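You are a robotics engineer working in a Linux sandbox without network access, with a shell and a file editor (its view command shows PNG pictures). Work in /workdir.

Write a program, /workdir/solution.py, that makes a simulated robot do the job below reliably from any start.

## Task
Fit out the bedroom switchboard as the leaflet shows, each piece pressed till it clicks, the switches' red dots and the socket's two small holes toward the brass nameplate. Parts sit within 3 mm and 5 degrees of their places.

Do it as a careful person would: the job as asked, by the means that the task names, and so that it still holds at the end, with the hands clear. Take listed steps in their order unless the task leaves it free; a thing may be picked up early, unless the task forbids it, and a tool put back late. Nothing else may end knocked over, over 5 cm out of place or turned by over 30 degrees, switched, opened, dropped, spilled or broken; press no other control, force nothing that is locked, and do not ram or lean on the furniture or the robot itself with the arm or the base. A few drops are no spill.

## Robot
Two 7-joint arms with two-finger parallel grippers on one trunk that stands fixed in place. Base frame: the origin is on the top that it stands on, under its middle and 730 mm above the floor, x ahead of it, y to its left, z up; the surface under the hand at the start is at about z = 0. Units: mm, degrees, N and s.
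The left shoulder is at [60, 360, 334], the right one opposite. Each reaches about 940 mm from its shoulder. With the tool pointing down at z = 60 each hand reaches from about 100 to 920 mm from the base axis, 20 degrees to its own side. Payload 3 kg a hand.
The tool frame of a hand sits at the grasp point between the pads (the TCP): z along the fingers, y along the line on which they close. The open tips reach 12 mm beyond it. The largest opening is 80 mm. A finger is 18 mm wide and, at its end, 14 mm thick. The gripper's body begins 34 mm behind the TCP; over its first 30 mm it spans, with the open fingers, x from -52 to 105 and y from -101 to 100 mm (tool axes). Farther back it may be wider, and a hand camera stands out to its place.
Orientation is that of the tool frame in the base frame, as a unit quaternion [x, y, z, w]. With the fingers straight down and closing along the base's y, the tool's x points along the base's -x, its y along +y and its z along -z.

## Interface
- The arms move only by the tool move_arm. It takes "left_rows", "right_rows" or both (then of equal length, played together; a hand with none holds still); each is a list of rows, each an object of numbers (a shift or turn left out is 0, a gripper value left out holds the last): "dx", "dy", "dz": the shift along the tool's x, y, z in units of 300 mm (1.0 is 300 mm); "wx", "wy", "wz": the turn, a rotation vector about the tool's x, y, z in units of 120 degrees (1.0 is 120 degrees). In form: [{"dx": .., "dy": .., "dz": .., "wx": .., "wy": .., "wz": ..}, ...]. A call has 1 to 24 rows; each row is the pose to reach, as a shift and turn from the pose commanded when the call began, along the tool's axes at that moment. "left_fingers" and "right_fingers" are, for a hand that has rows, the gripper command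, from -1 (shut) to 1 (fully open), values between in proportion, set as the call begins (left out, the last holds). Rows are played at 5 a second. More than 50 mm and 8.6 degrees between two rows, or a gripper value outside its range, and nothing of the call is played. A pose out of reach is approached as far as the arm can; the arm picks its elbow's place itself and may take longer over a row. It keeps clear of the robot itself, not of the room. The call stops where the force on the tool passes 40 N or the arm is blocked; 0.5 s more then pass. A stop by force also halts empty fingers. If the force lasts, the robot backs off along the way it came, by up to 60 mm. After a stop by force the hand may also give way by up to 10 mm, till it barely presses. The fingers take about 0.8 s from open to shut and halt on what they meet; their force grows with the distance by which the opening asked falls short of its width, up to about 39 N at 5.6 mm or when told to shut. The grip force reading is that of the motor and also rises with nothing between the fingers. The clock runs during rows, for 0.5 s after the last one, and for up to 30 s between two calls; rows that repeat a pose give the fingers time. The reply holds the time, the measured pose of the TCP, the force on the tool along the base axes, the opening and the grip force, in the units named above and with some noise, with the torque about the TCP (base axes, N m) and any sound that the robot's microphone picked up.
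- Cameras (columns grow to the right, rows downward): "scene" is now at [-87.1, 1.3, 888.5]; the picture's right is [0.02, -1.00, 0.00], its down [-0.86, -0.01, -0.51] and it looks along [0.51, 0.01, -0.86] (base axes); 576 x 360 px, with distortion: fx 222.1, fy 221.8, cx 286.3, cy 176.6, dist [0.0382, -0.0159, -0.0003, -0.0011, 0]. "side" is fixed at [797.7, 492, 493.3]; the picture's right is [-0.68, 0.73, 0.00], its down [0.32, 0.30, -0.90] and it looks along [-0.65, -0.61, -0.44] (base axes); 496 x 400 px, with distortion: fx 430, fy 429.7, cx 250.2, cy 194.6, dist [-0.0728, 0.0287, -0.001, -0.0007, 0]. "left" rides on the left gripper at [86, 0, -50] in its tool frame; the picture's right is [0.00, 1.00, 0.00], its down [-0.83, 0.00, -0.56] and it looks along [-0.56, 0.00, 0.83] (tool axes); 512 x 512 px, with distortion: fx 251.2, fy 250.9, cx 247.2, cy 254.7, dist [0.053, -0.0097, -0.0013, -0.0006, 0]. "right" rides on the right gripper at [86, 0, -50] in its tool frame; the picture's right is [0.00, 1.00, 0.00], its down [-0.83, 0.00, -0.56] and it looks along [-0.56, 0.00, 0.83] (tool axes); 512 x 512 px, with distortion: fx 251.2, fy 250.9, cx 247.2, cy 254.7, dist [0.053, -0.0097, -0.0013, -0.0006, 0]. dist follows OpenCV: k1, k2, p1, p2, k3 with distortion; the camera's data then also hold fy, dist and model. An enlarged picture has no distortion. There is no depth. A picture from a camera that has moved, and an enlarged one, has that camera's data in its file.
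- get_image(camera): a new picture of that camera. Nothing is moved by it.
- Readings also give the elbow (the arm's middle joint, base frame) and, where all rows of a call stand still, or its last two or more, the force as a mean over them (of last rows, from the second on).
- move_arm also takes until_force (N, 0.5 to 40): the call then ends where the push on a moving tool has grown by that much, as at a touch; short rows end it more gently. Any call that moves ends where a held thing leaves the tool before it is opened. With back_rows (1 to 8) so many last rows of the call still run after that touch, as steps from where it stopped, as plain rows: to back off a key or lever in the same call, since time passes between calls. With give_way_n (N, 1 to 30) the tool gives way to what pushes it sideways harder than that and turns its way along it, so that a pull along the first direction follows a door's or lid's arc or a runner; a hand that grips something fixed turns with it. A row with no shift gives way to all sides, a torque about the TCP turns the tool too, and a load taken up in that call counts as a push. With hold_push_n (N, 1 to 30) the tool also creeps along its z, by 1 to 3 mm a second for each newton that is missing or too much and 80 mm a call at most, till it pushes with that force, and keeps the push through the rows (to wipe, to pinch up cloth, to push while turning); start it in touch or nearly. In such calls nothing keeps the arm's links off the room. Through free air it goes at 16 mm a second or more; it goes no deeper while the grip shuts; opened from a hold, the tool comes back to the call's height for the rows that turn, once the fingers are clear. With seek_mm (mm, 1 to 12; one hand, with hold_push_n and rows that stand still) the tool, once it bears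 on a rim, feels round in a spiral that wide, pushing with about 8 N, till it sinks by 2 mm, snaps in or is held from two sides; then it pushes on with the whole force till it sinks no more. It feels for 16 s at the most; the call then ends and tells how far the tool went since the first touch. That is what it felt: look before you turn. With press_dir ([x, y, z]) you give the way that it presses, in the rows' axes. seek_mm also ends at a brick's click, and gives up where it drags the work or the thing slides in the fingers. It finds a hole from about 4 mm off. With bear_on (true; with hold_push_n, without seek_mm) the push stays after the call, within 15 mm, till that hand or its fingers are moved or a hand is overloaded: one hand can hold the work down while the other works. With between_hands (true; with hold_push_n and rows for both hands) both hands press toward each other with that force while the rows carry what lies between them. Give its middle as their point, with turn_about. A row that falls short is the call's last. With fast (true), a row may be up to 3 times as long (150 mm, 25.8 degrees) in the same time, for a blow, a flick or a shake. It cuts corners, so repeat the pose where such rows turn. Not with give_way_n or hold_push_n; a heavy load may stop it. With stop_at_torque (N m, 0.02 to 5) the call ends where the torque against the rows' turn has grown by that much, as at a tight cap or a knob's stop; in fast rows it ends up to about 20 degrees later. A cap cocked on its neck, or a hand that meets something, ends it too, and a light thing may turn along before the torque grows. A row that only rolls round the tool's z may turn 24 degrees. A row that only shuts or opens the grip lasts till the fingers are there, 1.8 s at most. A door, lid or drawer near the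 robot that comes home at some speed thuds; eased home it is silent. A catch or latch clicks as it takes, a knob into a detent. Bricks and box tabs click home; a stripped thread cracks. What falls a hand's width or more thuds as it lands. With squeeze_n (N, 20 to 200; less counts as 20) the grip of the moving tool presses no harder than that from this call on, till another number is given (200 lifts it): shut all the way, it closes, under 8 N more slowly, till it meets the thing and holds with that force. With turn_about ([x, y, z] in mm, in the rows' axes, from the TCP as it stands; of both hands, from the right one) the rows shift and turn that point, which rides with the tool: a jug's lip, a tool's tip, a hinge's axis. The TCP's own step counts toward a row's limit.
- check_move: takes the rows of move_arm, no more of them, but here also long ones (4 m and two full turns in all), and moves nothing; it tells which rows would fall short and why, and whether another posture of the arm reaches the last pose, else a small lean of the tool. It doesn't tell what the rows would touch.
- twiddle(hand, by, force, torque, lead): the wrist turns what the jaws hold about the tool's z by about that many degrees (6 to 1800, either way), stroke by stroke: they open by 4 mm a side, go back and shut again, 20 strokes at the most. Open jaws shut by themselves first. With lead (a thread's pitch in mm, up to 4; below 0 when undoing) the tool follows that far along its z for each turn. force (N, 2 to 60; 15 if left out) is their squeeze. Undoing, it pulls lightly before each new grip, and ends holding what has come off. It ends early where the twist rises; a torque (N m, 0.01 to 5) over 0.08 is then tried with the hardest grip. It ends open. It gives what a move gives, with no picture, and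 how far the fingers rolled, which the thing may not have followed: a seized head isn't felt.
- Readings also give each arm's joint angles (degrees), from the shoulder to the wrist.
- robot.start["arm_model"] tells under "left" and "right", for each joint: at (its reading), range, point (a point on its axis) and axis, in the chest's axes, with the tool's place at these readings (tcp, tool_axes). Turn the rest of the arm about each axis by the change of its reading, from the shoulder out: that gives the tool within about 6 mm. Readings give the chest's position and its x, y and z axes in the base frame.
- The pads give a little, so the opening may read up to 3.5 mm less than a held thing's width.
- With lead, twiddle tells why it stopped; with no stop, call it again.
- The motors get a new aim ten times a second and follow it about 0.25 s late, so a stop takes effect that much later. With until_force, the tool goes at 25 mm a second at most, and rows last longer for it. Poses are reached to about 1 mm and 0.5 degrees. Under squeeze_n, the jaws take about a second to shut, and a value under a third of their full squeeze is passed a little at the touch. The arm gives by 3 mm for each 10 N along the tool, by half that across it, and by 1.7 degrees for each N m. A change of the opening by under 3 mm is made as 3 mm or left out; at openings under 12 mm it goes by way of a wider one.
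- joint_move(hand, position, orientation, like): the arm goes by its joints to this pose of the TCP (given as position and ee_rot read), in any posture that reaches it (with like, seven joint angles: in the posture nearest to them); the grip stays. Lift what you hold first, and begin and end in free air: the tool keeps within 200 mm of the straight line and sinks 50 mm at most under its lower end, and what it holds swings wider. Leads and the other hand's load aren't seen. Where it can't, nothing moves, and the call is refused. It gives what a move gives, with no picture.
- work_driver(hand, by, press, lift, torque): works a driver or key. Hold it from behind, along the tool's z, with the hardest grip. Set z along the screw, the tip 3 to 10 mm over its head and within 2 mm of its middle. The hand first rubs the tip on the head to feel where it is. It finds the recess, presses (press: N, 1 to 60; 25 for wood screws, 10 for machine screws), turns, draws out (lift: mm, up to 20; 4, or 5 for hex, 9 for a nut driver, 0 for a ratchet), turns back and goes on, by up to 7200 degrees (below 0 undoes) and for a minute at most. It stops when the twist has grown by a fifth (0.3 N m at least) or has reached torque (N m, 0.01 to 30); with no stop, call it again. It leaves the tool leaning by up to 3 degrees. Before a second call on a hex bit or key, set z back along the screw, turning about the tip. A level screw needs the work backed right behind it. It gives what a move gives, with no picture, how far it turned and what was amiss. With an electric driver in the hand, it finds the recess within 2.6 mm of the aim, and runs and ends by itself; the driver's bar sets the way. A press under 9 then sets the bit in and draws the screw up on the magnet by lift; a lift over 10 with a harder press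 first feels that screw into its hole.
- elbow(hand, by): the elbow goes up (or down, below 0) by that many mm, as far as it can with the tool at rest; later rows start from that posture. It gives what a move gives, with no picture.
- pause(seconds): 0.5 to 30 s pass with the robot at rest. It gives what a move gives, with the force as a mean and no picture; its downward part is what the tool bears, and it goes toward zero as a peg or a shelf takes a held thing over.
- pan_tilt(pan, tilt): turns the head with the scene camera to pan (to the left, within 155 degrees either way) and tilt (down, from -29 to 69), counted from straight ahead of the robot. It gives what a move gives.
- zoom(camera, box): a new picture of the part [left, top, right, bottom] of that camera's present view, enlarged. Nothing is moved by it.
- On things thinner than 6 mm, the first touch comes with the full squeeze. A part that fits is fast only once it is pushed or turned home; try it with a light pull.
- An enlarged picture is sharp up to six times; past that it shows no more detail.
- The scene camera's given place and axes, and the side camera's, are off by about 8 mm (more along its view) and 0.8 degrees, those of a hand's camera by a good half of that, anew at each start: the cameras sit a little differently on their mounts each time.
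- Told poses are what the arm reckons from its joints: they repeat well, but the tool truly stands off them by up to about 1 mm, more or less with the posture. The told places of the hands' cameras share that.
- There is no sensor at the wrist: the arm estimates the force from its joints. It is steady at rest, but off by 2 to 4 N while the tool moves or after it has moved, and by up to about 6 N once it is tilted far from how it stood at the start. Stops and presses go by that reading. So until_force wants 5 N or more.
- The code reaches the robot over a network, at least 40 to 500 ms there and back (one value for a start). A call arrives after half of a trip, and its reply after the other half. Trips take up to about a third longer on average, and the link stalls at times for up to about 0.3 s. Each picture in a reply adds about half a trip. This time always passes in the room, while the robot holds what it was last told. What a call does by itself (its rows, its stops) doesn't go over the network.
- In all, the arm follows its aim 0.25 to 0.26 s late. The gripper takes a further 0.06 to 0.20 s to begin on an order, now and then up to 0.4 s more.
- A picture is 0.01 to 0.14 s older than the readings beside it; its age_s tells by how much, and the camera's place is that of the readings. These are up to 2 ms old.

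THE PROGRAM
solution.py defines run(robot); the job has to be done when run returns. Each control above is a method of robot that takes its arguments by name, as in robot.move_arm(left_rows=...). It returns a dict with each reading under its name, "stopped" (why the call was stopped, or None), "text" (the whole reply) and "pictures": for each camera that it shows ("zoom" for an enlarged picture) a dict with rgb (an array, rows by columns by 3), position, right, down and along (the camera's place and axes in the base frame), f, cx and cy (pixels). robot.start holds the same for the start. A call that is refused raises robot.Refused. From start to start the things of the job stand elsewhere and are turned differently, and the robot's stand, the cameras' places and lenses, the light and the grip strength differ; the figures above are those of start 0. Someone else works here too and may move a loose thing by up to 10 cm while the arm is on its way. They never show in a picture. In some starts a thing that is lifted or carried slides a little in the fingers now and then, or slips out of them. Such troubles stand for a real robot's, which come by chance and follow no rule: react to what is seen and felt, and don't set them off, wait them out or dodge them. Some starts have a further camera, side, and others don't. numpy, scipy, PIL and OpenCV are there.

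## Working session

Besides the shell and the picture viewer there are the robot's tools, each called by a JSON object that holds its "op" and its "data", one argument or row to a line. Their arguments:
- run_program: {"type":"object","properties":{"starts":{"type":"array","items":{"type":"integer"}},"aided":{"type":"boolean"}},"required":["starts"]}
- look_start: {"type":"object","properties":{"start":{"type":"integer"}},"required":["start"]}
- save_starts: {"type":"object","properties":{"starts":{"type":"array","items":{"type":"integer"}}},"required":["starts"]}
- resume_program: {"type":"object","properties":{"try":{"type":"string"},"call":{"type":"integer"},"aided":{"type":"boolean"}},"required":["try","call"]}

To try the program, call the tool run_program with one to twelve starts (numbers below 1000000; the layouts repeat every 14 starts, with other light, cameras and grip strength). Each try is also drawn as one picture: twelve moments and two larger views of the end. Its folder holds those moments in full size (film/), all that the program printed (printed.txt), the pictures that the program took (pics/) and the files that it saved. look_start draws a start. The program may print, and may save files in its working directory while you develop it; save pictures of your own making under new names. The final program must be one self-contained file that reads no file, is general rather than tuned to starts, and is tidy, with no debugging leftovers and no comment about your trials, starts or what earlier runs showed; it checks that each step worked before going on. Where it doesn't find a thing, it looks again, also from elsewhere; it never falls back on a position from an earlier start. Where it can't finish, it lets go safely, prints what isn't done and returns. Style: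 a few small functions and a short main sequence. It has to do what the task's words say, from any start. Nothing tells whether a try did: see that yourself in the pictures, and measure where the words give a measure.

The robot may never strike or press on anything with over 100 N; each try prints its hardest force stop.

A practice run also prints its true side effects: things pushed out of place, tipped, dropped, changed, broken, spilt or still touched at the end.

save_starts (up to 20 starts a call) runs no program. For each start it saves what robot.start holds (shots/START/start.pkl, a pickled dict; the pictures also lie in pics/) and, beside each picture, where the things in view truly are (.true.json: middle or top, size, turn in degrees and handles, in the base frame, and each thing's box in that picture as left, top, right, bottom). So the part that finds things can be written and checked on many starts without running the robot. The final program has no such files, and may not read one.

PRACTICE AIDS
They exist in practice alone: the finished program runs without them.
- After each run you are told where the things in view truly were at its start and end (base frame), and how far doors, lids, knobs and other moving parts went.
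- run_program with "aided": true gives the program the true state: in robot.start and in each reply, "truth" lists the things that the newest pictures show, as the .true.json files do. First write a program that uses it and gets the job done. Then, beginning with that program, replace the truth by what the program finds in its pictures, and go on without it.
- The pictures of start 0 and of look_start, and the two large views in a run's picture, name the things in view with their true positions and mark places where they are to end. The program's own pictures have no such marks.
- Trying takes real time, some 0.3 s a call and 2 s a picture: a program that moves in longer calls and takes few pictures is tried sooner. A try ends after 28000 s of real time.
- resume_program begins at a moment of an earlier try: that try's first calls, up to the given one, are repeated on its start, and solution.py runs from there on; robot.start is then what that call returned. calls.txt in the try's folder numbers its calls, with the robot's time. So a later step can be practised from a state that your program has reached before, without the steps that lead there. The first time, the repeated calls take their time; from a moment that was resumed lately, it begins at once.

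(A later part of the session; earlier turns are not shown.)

```bash
cd /workdir && cat src/c_vision.py
```

```text
# ---------------------------------------------------------------- seeing

def camera_pose(picture):
    axes = np.c_[picture["right"], picture["down"], picture["along"]]
    return rigid(Rotation.from_matrix(axes), picture["position"])


def tone(rgb):
    return np.sqrt(np.float32(rgb) / 255)


class View:
    """An undistorted picture, its camera, and the solids in the way (base frame)."""

    def __init__(self, picture, mount, hand):
        self.image = cv2.GaussianBlur(tone(picture["rgb"]), (0, 0), 1.0)
        self.f, self.centre = picture["f"], np.array([picture["cx"], picture["cy"]])
        self.told = camera_pose(picture)
        self.camera = self.told @ mount
        self.hand, self.blockers = hand, list(hand)

    def past(self, blockers, points):
        """The view with those of these blockers that may hide any of the points."""
        view, pixels = copy(self), self.pixels(points)
        low, high = pixels.min(0) - self.f / 10, pixels.max(0) + self.f / 10
        spans = {shape: self.pixels(shape.points) for shape in blockers if shape.planes is not None}
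        view.blockers = [shape for shape, span in spans.items() if all(span.min(0) < high) and all(span.max(0) > low)]
        return view

    def pixels(self, points, camera=None):
        seen = apply(inv(self.camera if camera is None else camera), points)
        return self.f * seen[..., :2] / np.maximum(seen[..., 2:], 5) + self.centre

    def on_level(self, pixel, z):
        ray = self.camera[:3, :3] @ np.r_[(pixel - self.centre) / self.f, 1]
        return self.camera[:3, 3] + ray * (z - self.camera[2, 3]) / ray[2]

    def sample(self, pixels):
        return cv2.remap(self.image, np.float32(pixels), None, cv2.INTER_LINEAR, borderMode=cv2.BORDER_REPLICATE)

    def inside(self, pixels):
        return ((pixels > 6) & (pixels < np.array(self.image.shape[1::-1]) - 7)).all(-1)

    def shows(self, points):
        """Which of the points are in the picture and behind none of the blockers?"""
        seen = self.inside(self.pixels(points))
        for shape in self.blockers:
            if shape.planes is not None:
                seen[seen] = ~hidden(points[seen], self.camera[:3, 3], shape.planes)
        return seen


def hidden(points, eye, planes):
    """Which of the points lie behind the convex solid, seen from the eye?"""
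    ends = points + unit(eye - points)
    a = planes[:, :3] @ eye + planes[:, 3] - 0.25
    b = ends @ planes[:, :3].T + planes[:, 3] - 0.25
    t = a / np.where(a == b, 1e-9, a - b)
    return np.where(a >= b, t, 0).max(1).clip(0) < np.where(a < b, t, 1).min(1).clip(max=1)


def rim(view, shape, T):
    """Evenly spaced points (thing's frame) on a shape's outline, with their outward normals."""
    ahead = apply(inv(view.camera) @ T, shape.points)[:, 2] - 15
    if ahead.max() < 5:
        return np.zeros((0, 3)), np.zeros((0, 2))
    a, b = np.nonzero((ahead[:, None] > 0) & (ahead < 0))
    t = (ahead[a] / (ahead[a] - ahead[b]))[:, None]
    points = np.vstack([shape.points[ahead > 0], shape.points[a] * (1 - t) + shape.points[b] * t])
    corners, depth = view.pixels(apply(T, points)), apply(inv(view.camera) @ T, points)[:, 2]
    a = cv2.convexHull(np.float32(corners), returnPoints=False)[:, 0]
    b = np.roll(a, -1)
    side = corners[b] - corners[a]
    length = norm(side, axis=1) + 1e-9
    run = np.r_[0, np.cumsum(length)]
    number = int(np.clip(run[-1] / 7, 16, 1500))
    along = (np.arange(number) + 0.5) * run[-1] / number
    k = np.searchsorted(run, along) - 1
    t = (along - run[k]) / length[k]
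    t = (t * depth[a[k]] / (t * depth[a[k]] + (1 - t) * depth[b[k]]))[:, None]
    return points[a[k]] * (1 - t) + points[b[k]] * t, side[k, ::-1] * (1, -1) / length[k, None]


def outline(view, shapes, T):
    """The visible outline: points (thing's frame), normals in the picture, and whose they are."""
    rims = [(*rim(view, shape, T), k) for k, shape in enumerate(shapes) if shape.weight]
    points, normals = (np.vstack([r[i] for r in rims]) for i in (0, 1))
    owner = np.concatenate([np.full(len(r[0]), r[2]) for r in rims])
    seen, eye = view.shows(apply(T, points)), (inv(T) @ view.camera)[:3, 3]
    for k, shape in enumerate(shapes):
        if shape.planes is not None:
            test = seen & (owner != k)
            seen[test] = ~hidden(points[test], eye, shape.planes)
    return points[seen], normals[seen], owner[seen]


@dataclass
class Match:
    """Points of an outline and the picture's edges next to them."""
    points: np.ndarray
    normals: np.ndarray
    owner: np.ndarray
    edges: np.ndarray
    weight: np.ndarray
    scale: float            # pixels per mm

    def gaps(self, view, T, camera=None):
        return ((view.pixels(apply(T, self.points), camera) - self.edges) * self.normals).sum(1) / self.scale


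def match(view, shapes, T, reach):
    """Find the best edge within `reach` mm across each point of the outline."""
    points, normals, owner = outline(view, shapes, T)
    if len(points) < 12:
        raise Setback("too little of the thing is in view")
    pixels = view.pixels(apply(T, points))
    scale = view.f / np.median(apply(inv(view.camera) @ T, points)[:, 2])
    span = max(3, int(reach * scale))
    steps = np.arange(-span - 2, span + 3)
    lines = pixels[:, None] + steps[:, None] * normals[:, None]
    profile = sum(view.sample(lines + k * normals[:, None, ::-1] * (1, -1)) for k in (-2, 0, 2)) / 3
    slope = profile[:, 2:] - profile[:, :-2]
    strength = norm(slope, axis=2)
    strength[np.array([s.shade for s in shapes])[owner, None] * slope.sum(2) > 0] *= 0.2
    before, at, after = strength[:, :-2], strength[:, 1:-1], strength[:, 2:]
    merit = (at >= np.maximum(np.maximum(before, after), 0.02)) * at / (at + 0.06)
    best = np.arange(len(points)), (merit * np.exp(-(steps[2:-2] / span) ** 2)).argmax(1)
    shift = (before - after)[best] / (2 * (before - 2 * at + after)[best] - 1e-9)
    edges = pixels + (steps[2:-2][best[1]] + shift.clip(-0.5, 0.5))[:, None] * normals
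    weight = merit[best] * np.array([s.weight for s in shapes])[owner]
    return Match(points, normals, owner, edges, weight, scale)


def tint_gap(seen, colour):
    """How far a good part of the seen tones is from a paint's hue, allowing for shadow and glare."""
    paints = tone((colour + np.outer((-0.12, 0, 0.15, 0.3, 0.5), np.subtract(255, colour))).clip(0))
    return np.quantile(norm(unit(seen)[:, None] - unit(paints), axis=2).min(1), 0.35)


def support(view, shapes, T):
    """From 0 to 1: how well the picture bears out the thing, each of its marks included."""
    m = match(view, shapes, T, 1.5)
    good = (m.weight > 0) & (abs(m.gaps(view, T)) < max(0.5, 1.2 / m.scale))
    inner = view.sample((m.edges - max(2, 1.3 * m.scale) * m.normals)[None])[0]
    scores = [good.mean()]
    for k, shape in enumerate(shapes):
        own = m.owner == k
        if shape.mark and own.sum() >= 8:
            scores += [good[own].mean() + 1.2 - shape.weight, 1.6 - 5 * tint_gap(inner[own], shape.colour)]
    return min(scores)


def exposed(view, shapes, T):
    """Is the thing within the picture, its marks mostly behind nothing else?"""
    marks = cloud([shape for shape in shapes if shape.mark], T)
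    return view.inside(view.pixels(cloud(shapes, T))).mean() > 0.9 and view.shows(marks).mean() > 0.6


def refine(view, shapes, guess, slack, axes, start):
    """Shift and turn the guess, by about `slack` along and about `axes`, till its outline meets the edges."""
    def moved(x):
        return axes @ twist(x * slack) @ inv(axes) @ guess

    x = start / slack
    for reach in np.geomspace(np.clip(slack[:3].max(), 1.5, 4), 0.8, 6):
        m = match(view, shapes, moved(x), reach)
        gaps = m.gaps(view, moved(x))
        rates = np.array([m.gaps(view, moved(x + nudge)) - gaps for nudge in 0.01 * np.eye(6)]) / 0.01
        step = np.zeros(6)
        for tolerance in reach / np.array([1, 2, 3, 4]):
            weight = m.weight ** 2 / (1 + ((gaps + step @ rates) / tolerance) ** 2)
            weight *= (1500 * m.scale / view.f) ** 2 / (weight.sum() + 1e-9)
            step = -np.linalg.solve(rates * weight @ rates.T + np.eye(6), rates * weight @ gaps + x)
        x = x + step
    return moved(x)


def surest(fits):
    return max(fits, key=lambda found: found[1])


def fit(view, shapes, guess, slack, axes=None):
    """The best supported pose near the guess, and its support."""
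    view, slack = view.past(view.blockers, cloud(shapes, guess)), np.array(slack, float)
    axes = pose(*apply(guess, cloud(shapes).mean(0))) if axes is None else axes
    ladders = [5 * np.arange(-(size // 5), size // 5 + 1) for size in slack]
    best = guess, 0.0
    for start in sorted(product(*ladders), key=lambda start: norm(start / slack))[:49]:
        try:
            T = refine(view, shapes, guess, slack, axes, np.array(start))
            best = surest([best, (T, support(view, shapes, T))])
        except Setback:
            continue
        if best[1] > 0.88:
            break
    return best


def best_fit(view, shapes, guesses, variants, slack):
    """The best of the fits from several guesses, each in several variants; the first where they are as good."""
    best = None, -1
    for guess, variant in product(guesses, variants):
        found = fit(view, shapes, guess @ variant, slack)
        best = found if found[1] > best[1] + 0.03 else best
        if best[1] > 0.93:
            break
    return best


def fit_piece(view, kind, guesses, slack):
    """The same for a piece. A knob's outline is alike either way up, so its bore is looked for first."""
    order = -1 if kind == "knob" and (inv(guesses[0]) @ view.camera)[2, 3] > 30 else 1
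    return best_fit(view, SHAPES[kind], guesses, ALIKE[kind][::order], slack)


def fit_leaning(view, shapes, T, sure):
    """Go on from a middling fit while that betters it: the thing may lean, and so lie nearer or farther."""
    for _ in range(4):
        if 0.35 < sure < 0.85:
            centre, before = apply(T, cloud(shapes).mean(0)), sure
            sight = rigid(Rotation.align_vectors([view.camera[:3, 3] - centre], [(0, 0, 1)])[0], centre)
            T, sure = surest([(T, sure), fit(view, shapes, T, (3, 3, 9, 15, 15, 4), sight)])
            if sure < before + 0.01:
                break
    return T, sure


def traits(image):
    """Mostly hue, which shadows leave alone, and a little brightness."""
    length = norm(image, axis=2, keepdims=True) + 0.05
    return np.float32(np.dstack([image / length, 0.2 * length]))


def sketch(view, shapes, T, middle, ground, shrink):
    """The thing as it would look round that pixel on a rim of ground, and the mask of what is drawn."""
    corners = [(view.pixels(apply(T, shape.points)) - middle) / shrink for shape in shapes]
    half = abs(np.vstack(corners)).max(0).astype(int) + 4
    size = 2 * half + 1
    paint, mask = np.full((*3 * size[::-1], 3), ground, np.uint8), np.zeros(size[::-1], np.uint8)
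    eye = (inv(T) @ view.camera)[2, 3]
    for k in np.argsort([-abs(shape.points[:, 2].mean() - eye) for shape in shapes], kind="stable"):
        heights = apply(T, shapes[k].points)[:, 2]
        spots, top = np.int32(3 * (corners[k] + half + 0.5)), heights >= heights.max() - 6
        cv2.fillConvexPoly(mask, cv2.convexHull(spots // 3), 1)
        cv2.fillConvexPoly(paint, cv2.convexHull(spots), np.multiply(shapes[k].colour, 0.55))
        cv2.fillConvexPoly(paint, cv2.convexHull(spots[top]), shapes[k].colour)
    paint = cv2.GaussianBlur(cv2.resize(tone(paint), size, interpolation=cv2.INTER_AREA), (0, 0), 0.6)
    return traits(paint), np.float32(cv2.dilate(mask, np.ones((5, 5), np.uint8)))


def sightings(view, shapes, rest, ground, number, span):
    """The likeliest poses, with their scores, of a thing that lies as `rest` somewhere in the view."""
    points = cloud(shapes, rest)
    middle = points.min(0) + np.ptp(points, axis=0) * (0.5, 0.5, 0.85)
    shrink, step = (4, 4) if np.ptp(points) > 150 else (max(2, round(view.f / 250)), 15)
    image = traits(cv2.resize(view.image, None, fx=1 / shrink, fy=1 / shrink, interpolation=cv2.INTER_AREA))
    pad, tile = 150, int(0.52 * view.f / shrink)
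    scores, yaws = np.full(image.shape[:2], -1.0), np.zeros(image.shape[:2])
    image = cv2.copyMakeBorder(image, pad, pad, pad, pad, cv2.BORDER_REPLICATE)

    def placed(pixel, yaw):
        return pose(*view.on_level(pixel, middle[2]), yaw) @ pose(*-middle) @ rest

    for row, column, yaw in product(range(0, len(scores), tile), range(0, len(scores.T), tile), range(0, span, step)):
        best = scores[row:row + tile, column:column + tile]
        pixel = shrink * (np.array([column, row]) + np.array(best.shape[::-1]) / 2)
        paint, mask = sketch(view, shapes, placed(pixel, yaw), pixel, ground, shrink)
        top, left = np.array([row, column]) + pad - np.array(mask.shape) // 2
        crop = image[top:top + len(mask) + len(best) - 1, left:left + len(mask.T) + len(best.T) - 1]
        score = np.nan_to_num(cv2.matchTemplate(crop, paint, cv2.TM_CCOEFF_NORMED, mask=mask), posinf=0, neginf=0)
        yaws[row:row + tile, column:column + tile][score > best] = yaw
        np.maximum(best, score, out=best)
    found = []
    for _ in range(number):
        row, column = np.unravel_index(scores.argmax(), scores.shape)
        pixel = shrink * np.array([column + 0.5, row + 0.5]) - 0.5
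        found.append((scores[row, column], placed(pixel, yaws[row, column])))
        cv2.circle(scores, (int(column), int(row)), 9, -1, -1)
    return found


def traced(view, shapes):
    """The mask of the pixels on the outlines of these shapes (base frame)."""
    mask = np.zeros(view.image.shape[:2], np.uint8)
    for pixel in np.int32(view.pixels(outline(view, shapes, np.eye(4))[0])):
        cv2.circle(mask, pixel.tolist(), 5, 1, -1)
    return mask


def overlap(view, shapes, T, mask):
    """The part of a thing's outline that lies on the mask."""
    return mask[tuple(np.int32(view.pixels(apply(T, outline(view, shapes, T)[0]))).T[::-1])].mean()


NUM, LN = 8, 4


def edge_maps(view, known, shrink):
    """For twelve directions and each coarse pixel: above zero where an unknown edge across it is near."""
    down, right = np.gradient(view.image, axis=(0, 1))
    maps = []
    for angle in np.radians(range(0, 180, 15)):
        across = norm(np.cos(angle) * right + np.sin(angle) * down, axis=2)
        merit = across / (across + 0.03) * (across / (norm([down, right], axis=(0, 3)) + 1e-6)) ** 8
        merit = cv2.dilate(np.float32(np.where(known, np.minimum(merit, 0.35), merit)), np.ones((int(shrink) | 1,) * 2))
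        merit = cv2.resize(merit, None, fx=1 / shrink, fy=1 / shrink, interpolation=cv2.INTER_AREA)
        maps.append(np.pad(cv2.GaussianBlur(merit, (0, 0), 0.6), 40) - 0.35)
    return np.array(maps)


def attitudes(view, shapes, known, z):
    """Poses any way up of a thing with its middle at that height, the one that meets the most edges first."""
    centre, bare = cloud(shapes).mean(0), view.past([], cloud(shapes))
    pixel = np.array(view.image.shape[1::-1]) / 2
    spot = view.on_level(pixel, z)
    shrink = 2 * view.f / apply(inv(view.camera), spot)[2]
    maps = edge_maps(view, known, shrink)
    windows = sliding_window_view(maps, np.subtract(maps.shape[1:], 80), (1, 2))
    found = []
    for k in np.arange(300) + 0.5:      # an even spread of directions to see the thing from
        turn = view.camera @ pose(pitch=np.degrees(np.arccos(1 - k / 150))) @ pose(yaw=137.5 * k)
        T = rigid(Rotation.from_matrix(turn[:3, :3]), spot) @ pose(*-centre)
        points, normals, _ = (part[::max(1, round(shrink / 5))] for part in outline(bare, shapes, T))
        offsets, angles = (view.pixels(apply(T, points)) - pixel) @ (1, 1j) / shrink, np.angle(normals @ (1, 1j))
        for roll in np.radians(range(0, 360, 12)):
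            at = (offsets * np.exp(1j * roll) + 40 + 40j).round()
            score = windows[np.int32(np.round((angles + roll) * 12 / np.pi)) % 12, np.int32(at.imag), np.int32(at.real)]
            score = score.sum(0)
            found.append((score.max(), np.unravel_index(score.argmax(), score.shape)[::-1], roll, T))
    for _, cell, roll, T in sorted(found, key=lambda option: -option[0])[:300]:
        place = view.on_level(shrink * np.add(cell, 0.5), z)
        yield rigid(Rotation.from_rotvec(roll * view.camera[:3, 2]), place) @ pose(*-spot) @ T
```

```bash
cd /workdir && cat src/d_arm.py src/e_plan.py
```

```text
# ---------------------------------------------------------------- the arms

TRAVEL = 135                            # height of the grasp point on its way across the table
CAMERA = (86, 0, -50)                   # a hand camera's place in the tool's frame
PLAIN = [0, -20, 0, 145, 0, 55, 0]      # joint angles of an arm that holds its hand straight ahead


def hand_shapes(opening):
    tips = [block(18, 14, -11, 12, y=side * (opening / 2 + 7.5)) for side in (-1, 1)]
    roots = [np.vstack([block(19, 11, -11, -11, y=side * (opening / 2 + 9)),
                        block(22, 22, -45, -45, y=side * (opening / 2 + 20))]) for side in (-1, 1)]
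    return [Shape(points, BLACK) for points in tips + roots + [block(64, 200, -100, -36.5)]]


class Arm:
    def __init__(self, robot, side):
        self.robot, self.side, self.sign = robot, side, 1 if side == "left" else -1
        start = robot.start
        self.shoulder = np.add(start["chest position"], start["arm_model"][side]["point"][0])
        self.offset = np.eye(4)                             # from the told tool pose to where the camera puts it
        self.read(start)
        self.aim = self.at                                  # the pose last commanded
        self.lens = start["pictures"][side]
        self.eye = inv(self.at) @ camera_pose(self.lens)    # the camera in the tool's frame
        self.eye[:3, 3] = CAMERA
        self.mount = np.eye(4)                              # how the camera truly sits, from that
        self.fingers = 1.0                                  # the gripper command
        self.refused = []                                   # poses that turned out to be beyond it
        self.stopped = None                                 # why its last move was stopped
        self.parked = self.clicked = self.calibrated = False

    def read(self, reply):
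        self.at = self.offset @ rigid(Rotation.from_quat(reply[self.side + "_ee_rot"]), reply[self.side + "_position"])
        self.opening = reply[self.side + "_width"]
        self.force = np.array(reply[self.side + "_contact_force"])
        self.joints = np.array(reply[self.side + "_joint angles"])

    def rows(self, poses):
        steps = np.array([untwist(inv(self.aim) @ T) for T in poses])
        for before, turn in zip(steps[:, 3:], steps[1:, 3:]):
            if norm(turn - before) > 180:       # it goes on past half a turn
                turn -= 360 * unit(turn)
        steps /= np.repeat([300, 120], 3)
        return {self.side + "_rows": [dict(zip(("dx", "dy", "dz", "wx", "wy", "wz"), s.tolist())) for s in steps]}

    def play(self, poses, opening=None, **options):
        """Pass through these poses; True if nothing stopped the hand."""
        if opening is not None:
            self.fingers = float(np.clip(opening / 40 - 1, -1, 1))
        self.parked = False
        for leg in (poses[k:k + 24] for k in range(0, len(poses), 24)):
            reply = self.robot.move_arm(**self.rows(leg), **{self.side + "_fingers": self.fingers}, **options)
            self.read(reply)
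            self.stopped, heard = reply["stopped"], str(reply.get("heard"))
            self.clicked = (self.clicked or "snap" in heard or "click" in heard) and "pop" not in heard
            if self.stopped or "out of reach" in reply["text"] and not near(self.at, leg[-1], 3, 1.5):
                self.aim = self.at
                return False
            self.aim = leg[-1]
        return True

    def glide(self, poses, opening=None, **options):
        """The same with nothing to push against, so that the next move makes up for the arm's sag."""
        free = self.play(poses, opening, **options)
        self.aim = pose(*(self.at - self.aim)[:3, 3]) @ self.aim
        if not near(self.at, self.aim, 1, 1.2):     # the robot has not turned it as asked
            self.aim = self.at
        return free

    def swing(self, T):
        """The hand's heading from its arm's direction, within what the wrist can turn, and that direction."""
        out = T[:2, 3] - self.shoulder[:2]
        bearing = np.degrees(np.arctan2(out[1], out[0]))
        low = -226 if self.sign > 0 else -134
        return (heading(T) - bearing - low) % 360 + low, bearing

    def wrist(self, T):
        """The arm's level direction, and how far out along it and how far above the shoulder the wrist is."""
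        flange = T[:3, 3] - 207 * T[:3, 2] - self.shoulder
        out = unit(flange * (1, 1, 0))
        wrist = flange - 88 * unit(out - (out @ T[:3, 2]) * T[:3, 2])
        return out, wrist @ out, wrist[2]

    def reaches(self, T):
        """Is the pose within reach, short of where the fingers point along the forearm?"""
        out, far, high = self.wrist(T)
        outward = np.degrees(np.arcsin(T[:3, 2] @ out))
        return (far > 222 and np.hypot(far, high) < 690 and outward < max(2, 0.13 * (far - 330))
                and -190 < self.sign * self.swing(T)[0] < 100 and not any(near(T, R, 40, 10) for R in self.refused))

    def cramp(self, T):
        """By how much the arm is too folded, or its wrist too straight, to press without shaking."""
        out, far, _ = self.wrist(T)
        return max(0, 325 - far + 16 * max(0, np.degrees(np.arcsin(T[:3, 2] @ out))))

    def path(self, A, B, step=40):
        """Poses from A to B that keep the wrist off the shoulder and within its turn."""
        turn = sum(self.swing(B)) - sum(self.swing(A))
        rest = untwist(inv(A) @ pose(yaw=-turn) @ B)[3:]
        room = min(self.wrist(A)[1], self.wrist(B)[1], 230)

        def on_way(t):
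            T = pose(yaw=t * turn) @ A @ twist(np.r_[0, 0, 0, t * rest])
            T[:3, 3] = (1 - t) * A[:3, 3] + t * B[:3, 3]
            out, far, _ = self.wrist(T)
            return pose(*out * max(0, room - far)) @ T

        times = np.linspace(0, 1, 60)
        poses = [on_way(t) for t in times]
        gaps = [untwist(inv(P) @ Q) for P, Q in zip(poses, poses[1:])]
        run = np.cumsum([0] + [max(norm(g[:3]) / step, norm(g[3:]) / 7) for g in gaps])
        marks = np.linspace(0, run[-1], int(run[-1]) + 2)[1:-1]
        return [on_way(t) for t in np.interp(marks, run, times)] + [B]

    def upright(self, T):
        """The hand swung to point straight down: about the grasp point where there is room, else about the wrist."""
        U = hand_pose(*T[:3, 3], heading(T))
        roomy = self.reaches(U) and not self.cramp(U) and norm(U[:2, 3] - self.shoulder[:2] * (1, -1)) > 230
        return U if roomy else pose(*-207 * T[:2, 2]) @ U

    def way(self, A, B):
        """Up from A, across with the fingers straight down (far out, above the leaflet), and down to B."""
        up, over = at_least(A, TRAVEL), at_least(B, TRAVEL)
        ends = self.upright(up), self.upright(over)
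        height = min(TRAVEL + 1.5 * (max(T[0, 3] for T in ends) - 440), 320)
        stops = [A, up, *(at_least(T, height) for T in ends), over, B]
        return sum((self.path(P, Q) for P, Q in zip(stops, stops[1:]) if not near(P, Q, 1, 1)), []) + [B]

    def manages(self, T):
        """Ask the robot whether the hand can travel to that pose; one that it can't is noted."""
        way = self.way(self.aim, T)
        poses = [way[k] for k in np.linspace(0, len(way) - 1, min(len(way), 24), dtype=int)]
        if "fall short" in self.robot.check_move(**self.rows(poses))["text"]:
            self.refused.append(T)
            return False
        return True

    def travel(self, T, opening=None):
        if not self.glide(self.way(self.aim, T), opening) or not near(self.at, T, 12, 3):
            raise Setback(f"the {self.side} hand did not arrive ({self.stopped or 'out of reach'})")

    def feel(self, T, force=8, step=5):
        """Go straight to T, gently; False if the hand met something on the way."""
        return self.glide(self.path(self.aim, T, step) + [T], until_force=force)

    def settle(self, T):
        """Bring the hand to a pose close by, as exactly as it goes."""
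        self.glide(self.path(self.aim, T, 4) + [T] * 2)
        for _ in range(4):
            if not near(self.at, T, 0.6, 0.3):
                self.glide([self.aim @ twist(untwist(inv(self.at) @ T) / 2)] * 2)

    def seek(self):
        """Feel round in a small spiral for the hole below, unless the arm is so folded that it would hammer."""
        if self.cramp(self.at) < 60:
            self.glide([self.aim] * 2, hold_push_n=8, seek_mm=3, press_dir=(-self.aim[2, :3]).tolist())

    def straighten(self, anyway=False):
        """An arm that has got twisted goes up, and by its joints into a plain posture."""
        if anyway or abs(self.joints[[2, 4]]).max() > 60:
            self.play(self.path(self.aim, raised(self.aim, 380 - self.aim[2, 3])))
            ahead = [self.shoulder[0] + 360, self.shoulder[1], 400]
            with suppress(self.robot.Refused):
                self.read(self.robot.joint_move(hand=self.side, position=ahead, orientation=[0, 1, 0, 0], like=PLAIN))
            self.aim = self.at

    def park(self):
        """Out to the side, away from the work."""
        if not self.parked:
            T = hand_pose(self.shoulder[0] + 200, self.shoulder[1] + self.sign * 330, 260, self.sign * 30)
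            self.straighten()
            try:
                self.travel(T)
            except Setback:
                self.straighten(anyway=True)
                self.travel(T)
            self.parked = True

    def grip(self, opening):
        """Open the fingers that wide, or shut them on something."""
        if not any(self.play([self.aim] * 5, opening) and self.opening > opening - 3 for _ in range(3)):
            raise Setback(f"the {self.side} fingers are hindered")

    def look(self, points=None, margin=8):
        """A picture enlarged on these points (base frame), or all that the camera sees."""
        size = np.array(self.lens["rgb"].shape[1::-1])
        low, high = np.zeros(2), size
        if points is not None:
            seen = apply(inv(self.at @ self.eye @ self.mount), points)
            pixels = self.lens["f"] * seen[:, :2] / seen[:, 2:].clip(20) + (self.lens["cx"], self.lens["cy"])
            pad = margin * self.lens["f"] / max(np.median(seen[:, 2]), 20)
            low, high = (pixels.min(0) - pad).clip(0, size), (pixels.max(0) + pad).clip(0, size)
        side = min(max(*(high - low), 86), *size)
        corner = ((low + high - side) / 2).clip(0, size - side)
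        reply = self.robot.zoom(camera=self.side, box=np.r_[corner, corner + side].tolist())
        picture = reply["pictures"]["zoom"]
        shift = pose(*picture["position"] - apply(self.at, CAMERA))
        self.offset, self.at, self.aim = shift @ self.offset, shift @ self.at, shift @ self.aim
        return View(picture, self.mount, [s.moved(self.at) for s in hand_shapes(self.opening)])


# ---------------------------------------------------------------- planning

CELL = 2            # the table is mapped in square cells, rows along y and columns along x
PLAN = np.dstack(np.meshgrid(np.arange(-100, 800, CELL), np.arange(-800, 800, CELL)))


def cells(points):
    return np.int32(np.round((points[:, :2] - PLAN[0, 0]) / CELL)).clip(0, np.array(PLAN.shape[1::-1]) - 1)


def under(heights, points):
    return heights[tuple(cells(points).T[::-1])]


def from_above(view):
    """The red, green and blue tones of the map's cells, zero where the view doesn't show them."""
    image = view.image.copy()
    for shape in view.blockers:
        corners = cv2.convexHull(np.int32(view.pixels(shape.points)))
        cv2.polylines(cv2.fillConvexPoly(image, corners, 0), [corners], True, 0, 21 if shape in view.hand else 5)
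    pixels = view.pixels(np.dstack([PLAN, np.full(PLAN.shape[:2], 8)]))
    return cv2.remap(image, np.float32(pixels), None, cv2.INTER_NEAREST).transpose(2, 0, 1)


def leaflet_edge(red, green, blue):
    """For each row of the map, the x from which on the white leaflet covers the table."""
    white = (blue > 0.86 * red) & (green < 1.05 * red) & (PLAN[..., 0] > 420)
    paper = cv2.drawContours(np.zeros(red.shape, np.uint8), blobs(white, 3, 3000), -1, 1, -1)
    return median_filter(np.where(paper, PLAN[..., 0], 2000).min(1), 71)[:, None]


def ground_seen(view):
    """Heights of the trays (green, 8 mm thick) and of the leaflet (leaning back from its foot) in a view."""
    red, green, blue = from_above(view)
    heights, edge = np.zeros(red.shape, np.float32), leaflet_edge(red, green, blue)
    for blob in blobs(green > 1.12 * red, 5, 3000):
        cv2.fillConvexPoly(heights, cv2.convexHull(blob), 8)
    leaflet = (PLAN[..., 0] >= edge) & (edge < np.sort(edge, 0)[35] + 45)
    return np.float32(np.where(leaflet, 10 + 1.5 * (PLAN[..., 0] - edge), heights))


def strays(view, ground):
    """The outlines (base frame) of colourless patches on the table and trays that no known thing accounts for."""
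    red, green, blue = from_above(view)
    hue = (green - red) / (green + red + 0.02)
    table = (abs(PLAN - (370, 0)) < (290, 560)).all(2) & (norm(abs(PLAN) - (40, 360), axis=2) > 100)
    table &= (red > 0) & (ground <= 8) & (PLAN[..., 0] < leaflet_edge(red, green, blue) - 4)
    plain = abs(hue - np.median(hue[table & (hue < -0.03)]) - 0.09) < 0.045     # halfway from the wood to the mats
    found = blobs(plain & table, 5, 150)
    return [np.c_[PLAN[0, 0] + CELL * blob[:, 0], np.full(len(blob), 8)] for blob in found]


def blobs(mask, thinnest, least):
    mask = cv2.morphologyEx(np.uint8(mask), cv2.MORPH_CLOSE, np.ones((3, 3)))
    mask = cv2.morphologyEx(mask, cv2.MORPH_OPEN, np.ones((thinnest, thinnest)))
    outlines = cv2.findContours(mask, cv2.RETR_EXTERNAL, cv2.CHAIN_APPROX_SIMPLE)[0]
    return [blob for blob in outlines if cv2.contourArea(blob) * CELL ** 2 > least]


def relief(heights, shapes):
    """The map of heights with these shapes on it."""
    for shape in shapes:
        patch = np.zeros_like(heights)
        cv2.fillConvexPoly(patch, cv2.convexHull(cells(shape.points)), shape.points[:, 2].max())
        heights = np.maximum(heights, patch)
    return cv2.dilate(heights, np.ones((3, 3)))


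def lattice(*spans, pitch=5):
    return np.array(list(product(*(np.linspace(a, b, int((b - a) / pitch) + 2) for a, b in spans))))


FINGER = np.vstack([lattice((-9, 9), (0, 14), (-11, 12)), lattice((-11, 11), (4, 26), (-34, -11))])
BODY = np.vstack([lattice((-32, 32), (-101, 101), (-34, -34)), lattice((-32, 32), (-101, 101), (-100, -40), pitch=12),
                  lattice((-52, 105), (-22, 22), (-34, -34)), lattice((-52, 105), (-22, 22), (-75, -40), pitch=12),
                  lattice((-55, 55), (-55, 55), (-260, -110), pitch=25)])

# How a piece is held: its grip's middle, how low the finger tips may be at the seat, the width for each heading.
WIDE, NARROW = {0: 45, 90: 45, 180: 45, 270: 45}, {0: 45, 90: 22.3, 180: 45, 270: 22.3}
HANDLES = {"socket": (26, 22, WIDE), "regulator": (26, 22, WIDE), "indicator": (26, 22, NARROW),
           "bell": (26, 22, NARROW), "switch": (26, 22, NARROW), "frame": (4.5, 1.8, {0: 60, 180: 60}),
           "knob": (8, 2.5, dict.fromkeys(range(0, 360, 30), 29.7)),
           "light": (26, 24, {0: 24.2, 90: 36.2, 180: 24.2, 270: 36.2})}
# The cost of holding a piece off its middle, toward the camera: that is how an end of the frame comes into view.
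SHIFTS = {"frame": {28: 0, 50: 2, 0: 4}, "socket": {0: 0, 12: 3, -12: 3}, "regulator": {0: 0, 12: 3, -12: 3}}
LEANS = {"switch": 15, "knob": 30, "light": 45}     # how far the hand may lean as it seats a piece (else 22.5)
UPRIGHT = "knob", "light"                           # for these a good view counts more than a roomy arm
SPARE = 14                                          # how much wider than a piece the fingers open


@dataclass(eq=False)
class Grip:
    arm: Arm
    tool: np.ndarray        # the tool's pose in the piece's frame
    width: float
    cost: float
    seating: float = None   # the further cost of seating the piece with it; None where that can't be
    rough: bool = False     # the piece turns as the fingers shut, so it can only be shifted


@dataclass(eq=False)
class Place:
    pose: np.ndarray
    cost: float = 0
    is_seat: bool = False


def grips(kind, arms):
    (height, floor, widths), shifts = HANDLES[kind], SHIFTS.get(kind, {0: 0})
    found = []
    for arm, yaw, lean, shift in product(arms, widths, np.arange(-180, 180, 7.5), shifts):
        frame = pose(yaw=yaw) @ hand_pose(-shift, 0, height, 0, lean)
        cost = shifts[shift] + (widths[yaw] < 25) * (9 if kind == "light" else 1)
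        for back in (4, 9, 13):
            found.append(Grip(arm, frame @ pose(z=-back), widths[yaw], cost + 0.2 * (back - 4)))
        if abs(lean) < 56:
            back = 12 + (floor - height + 9 * abs(np.sin(np.radians(lean)))) / np.cos(np.radians(lean))
            seating = (lean / 15) ** 2 if abs(lean) <= LEANS.get(kind, 22.5) else None
            found.append(Grip(arm, frame @ pose(z=-back), widths[yaw], cost + 0.3, seating))
    return found


def rough_grips(kind, T, arms):
    """Grips from any side on a piece that lies at T; those that squeeze its face or pass over its edge come last."""
    found = []
    for yaw, roll, dz in product(np.arange(0, 360, 7.5), (0, -10, 10), (4, 10)):
        hand = hand_pose(*apply(T, middle(kind)), heading(T) + yaw)
        tool = inv(T) @ raised(hand, dz) @ twist([0, 0, 0, roll, 0, 0])
        _, across, deep = cloud(SHAPES[kind], inv(tool)).T
        width, tool = np.ptp(across), tool @ pose(y=(across.min() + across.max()) / 2)
        missed = max(deep[np.argmax(side * across - 0.1 * deep)] for side in (-1, 1)) > 11
        cost = 50 + (width + abs(roll) + dz) / 4 + 30 * tool[2, 1] ** 2 + 4 * missed
        if width + SPARE < 80:
            found += [Grip(arm, tool @ pose(pitch=lean), width, cost, rough=True)
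                      for arm, lean in product(arms, range(-54, 55, 18))]
    return found


def workable(grip, place, shapes, heights, arms):
    """Can the hand hold the piece at that place and open there, touching nothing else?"""
    tool = place.pose @ grip.tool
    if not grip.arm.reaches(tool):
        return False
    finger = FINGER + (0, (grip.width + SPARE) / 2, 0)
    fingers, body = apply(tool, np.vstack([finger, finger * (1, -1, 1)])), apply(tool, BODY)
    if (fingers[:, 2] < under(heights, fingers) + 1).any() or (body[:, 2] < under(heights, body) + 5).any():
        return False
    for arm in arms:
        if norm(body[:, :2] - arm.shoulder[:2], axis=1).min() < (92 if arm is grip.arm else 125):
            return False
    own = apply(inv(place.pose), body)
    return not any((own @ s.planes[:, :3].T + s.planes[:, 3] < 2).all(1).any() for s in shapes if s.planes is not None)


def route(kind, start, goals, stopovers, choices, heights, arms):
    """The cheapest chain of place, grip, place, ... from the start to a goal, and its cost."""
    order, reached = count(), set()
    queue = [(0, next(order), [Place(start)])]
    while queue and goals:
        cost, _, chain = heappop(queue)
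        last = chain[-1]
        pair = chain[-2:] if isinstance(last, Place) else chain[:-3:-1]
        if last in reached or len(chain) > 1 and not workable(*pair, SHAPES[kind], heights, arms):
            continue
        reached.add(last)
        if last in goals:
            return cost, chain
        for step in choices if isinstance(last, Place) else goals + stopovers:
            grip, place = (step, last) if isinstance(last, Place) else (last, step)
            steep = -place.pose[2, :3] @ grip.tool[:3, 2]
            level = abs(place.pose[2, :3] @ grip.tool[:3, 1]) < (0.2 if len(chain) > 1 else 0.4)
            if step not in reached and level and steep > 0.53 and not (place.is_seat and grip.seating is None):
                extra = step.cost + 10 * (1 - steep)
                if place.is_seat:
                    extra += grip.seating + (kind not in UPRIGHT) * grip.arm.cramp(place.pose @ grip.tool) / 3
                heappush(queue, (cost + extra, next(order), chain + [step]))
    return np.inf, None
```

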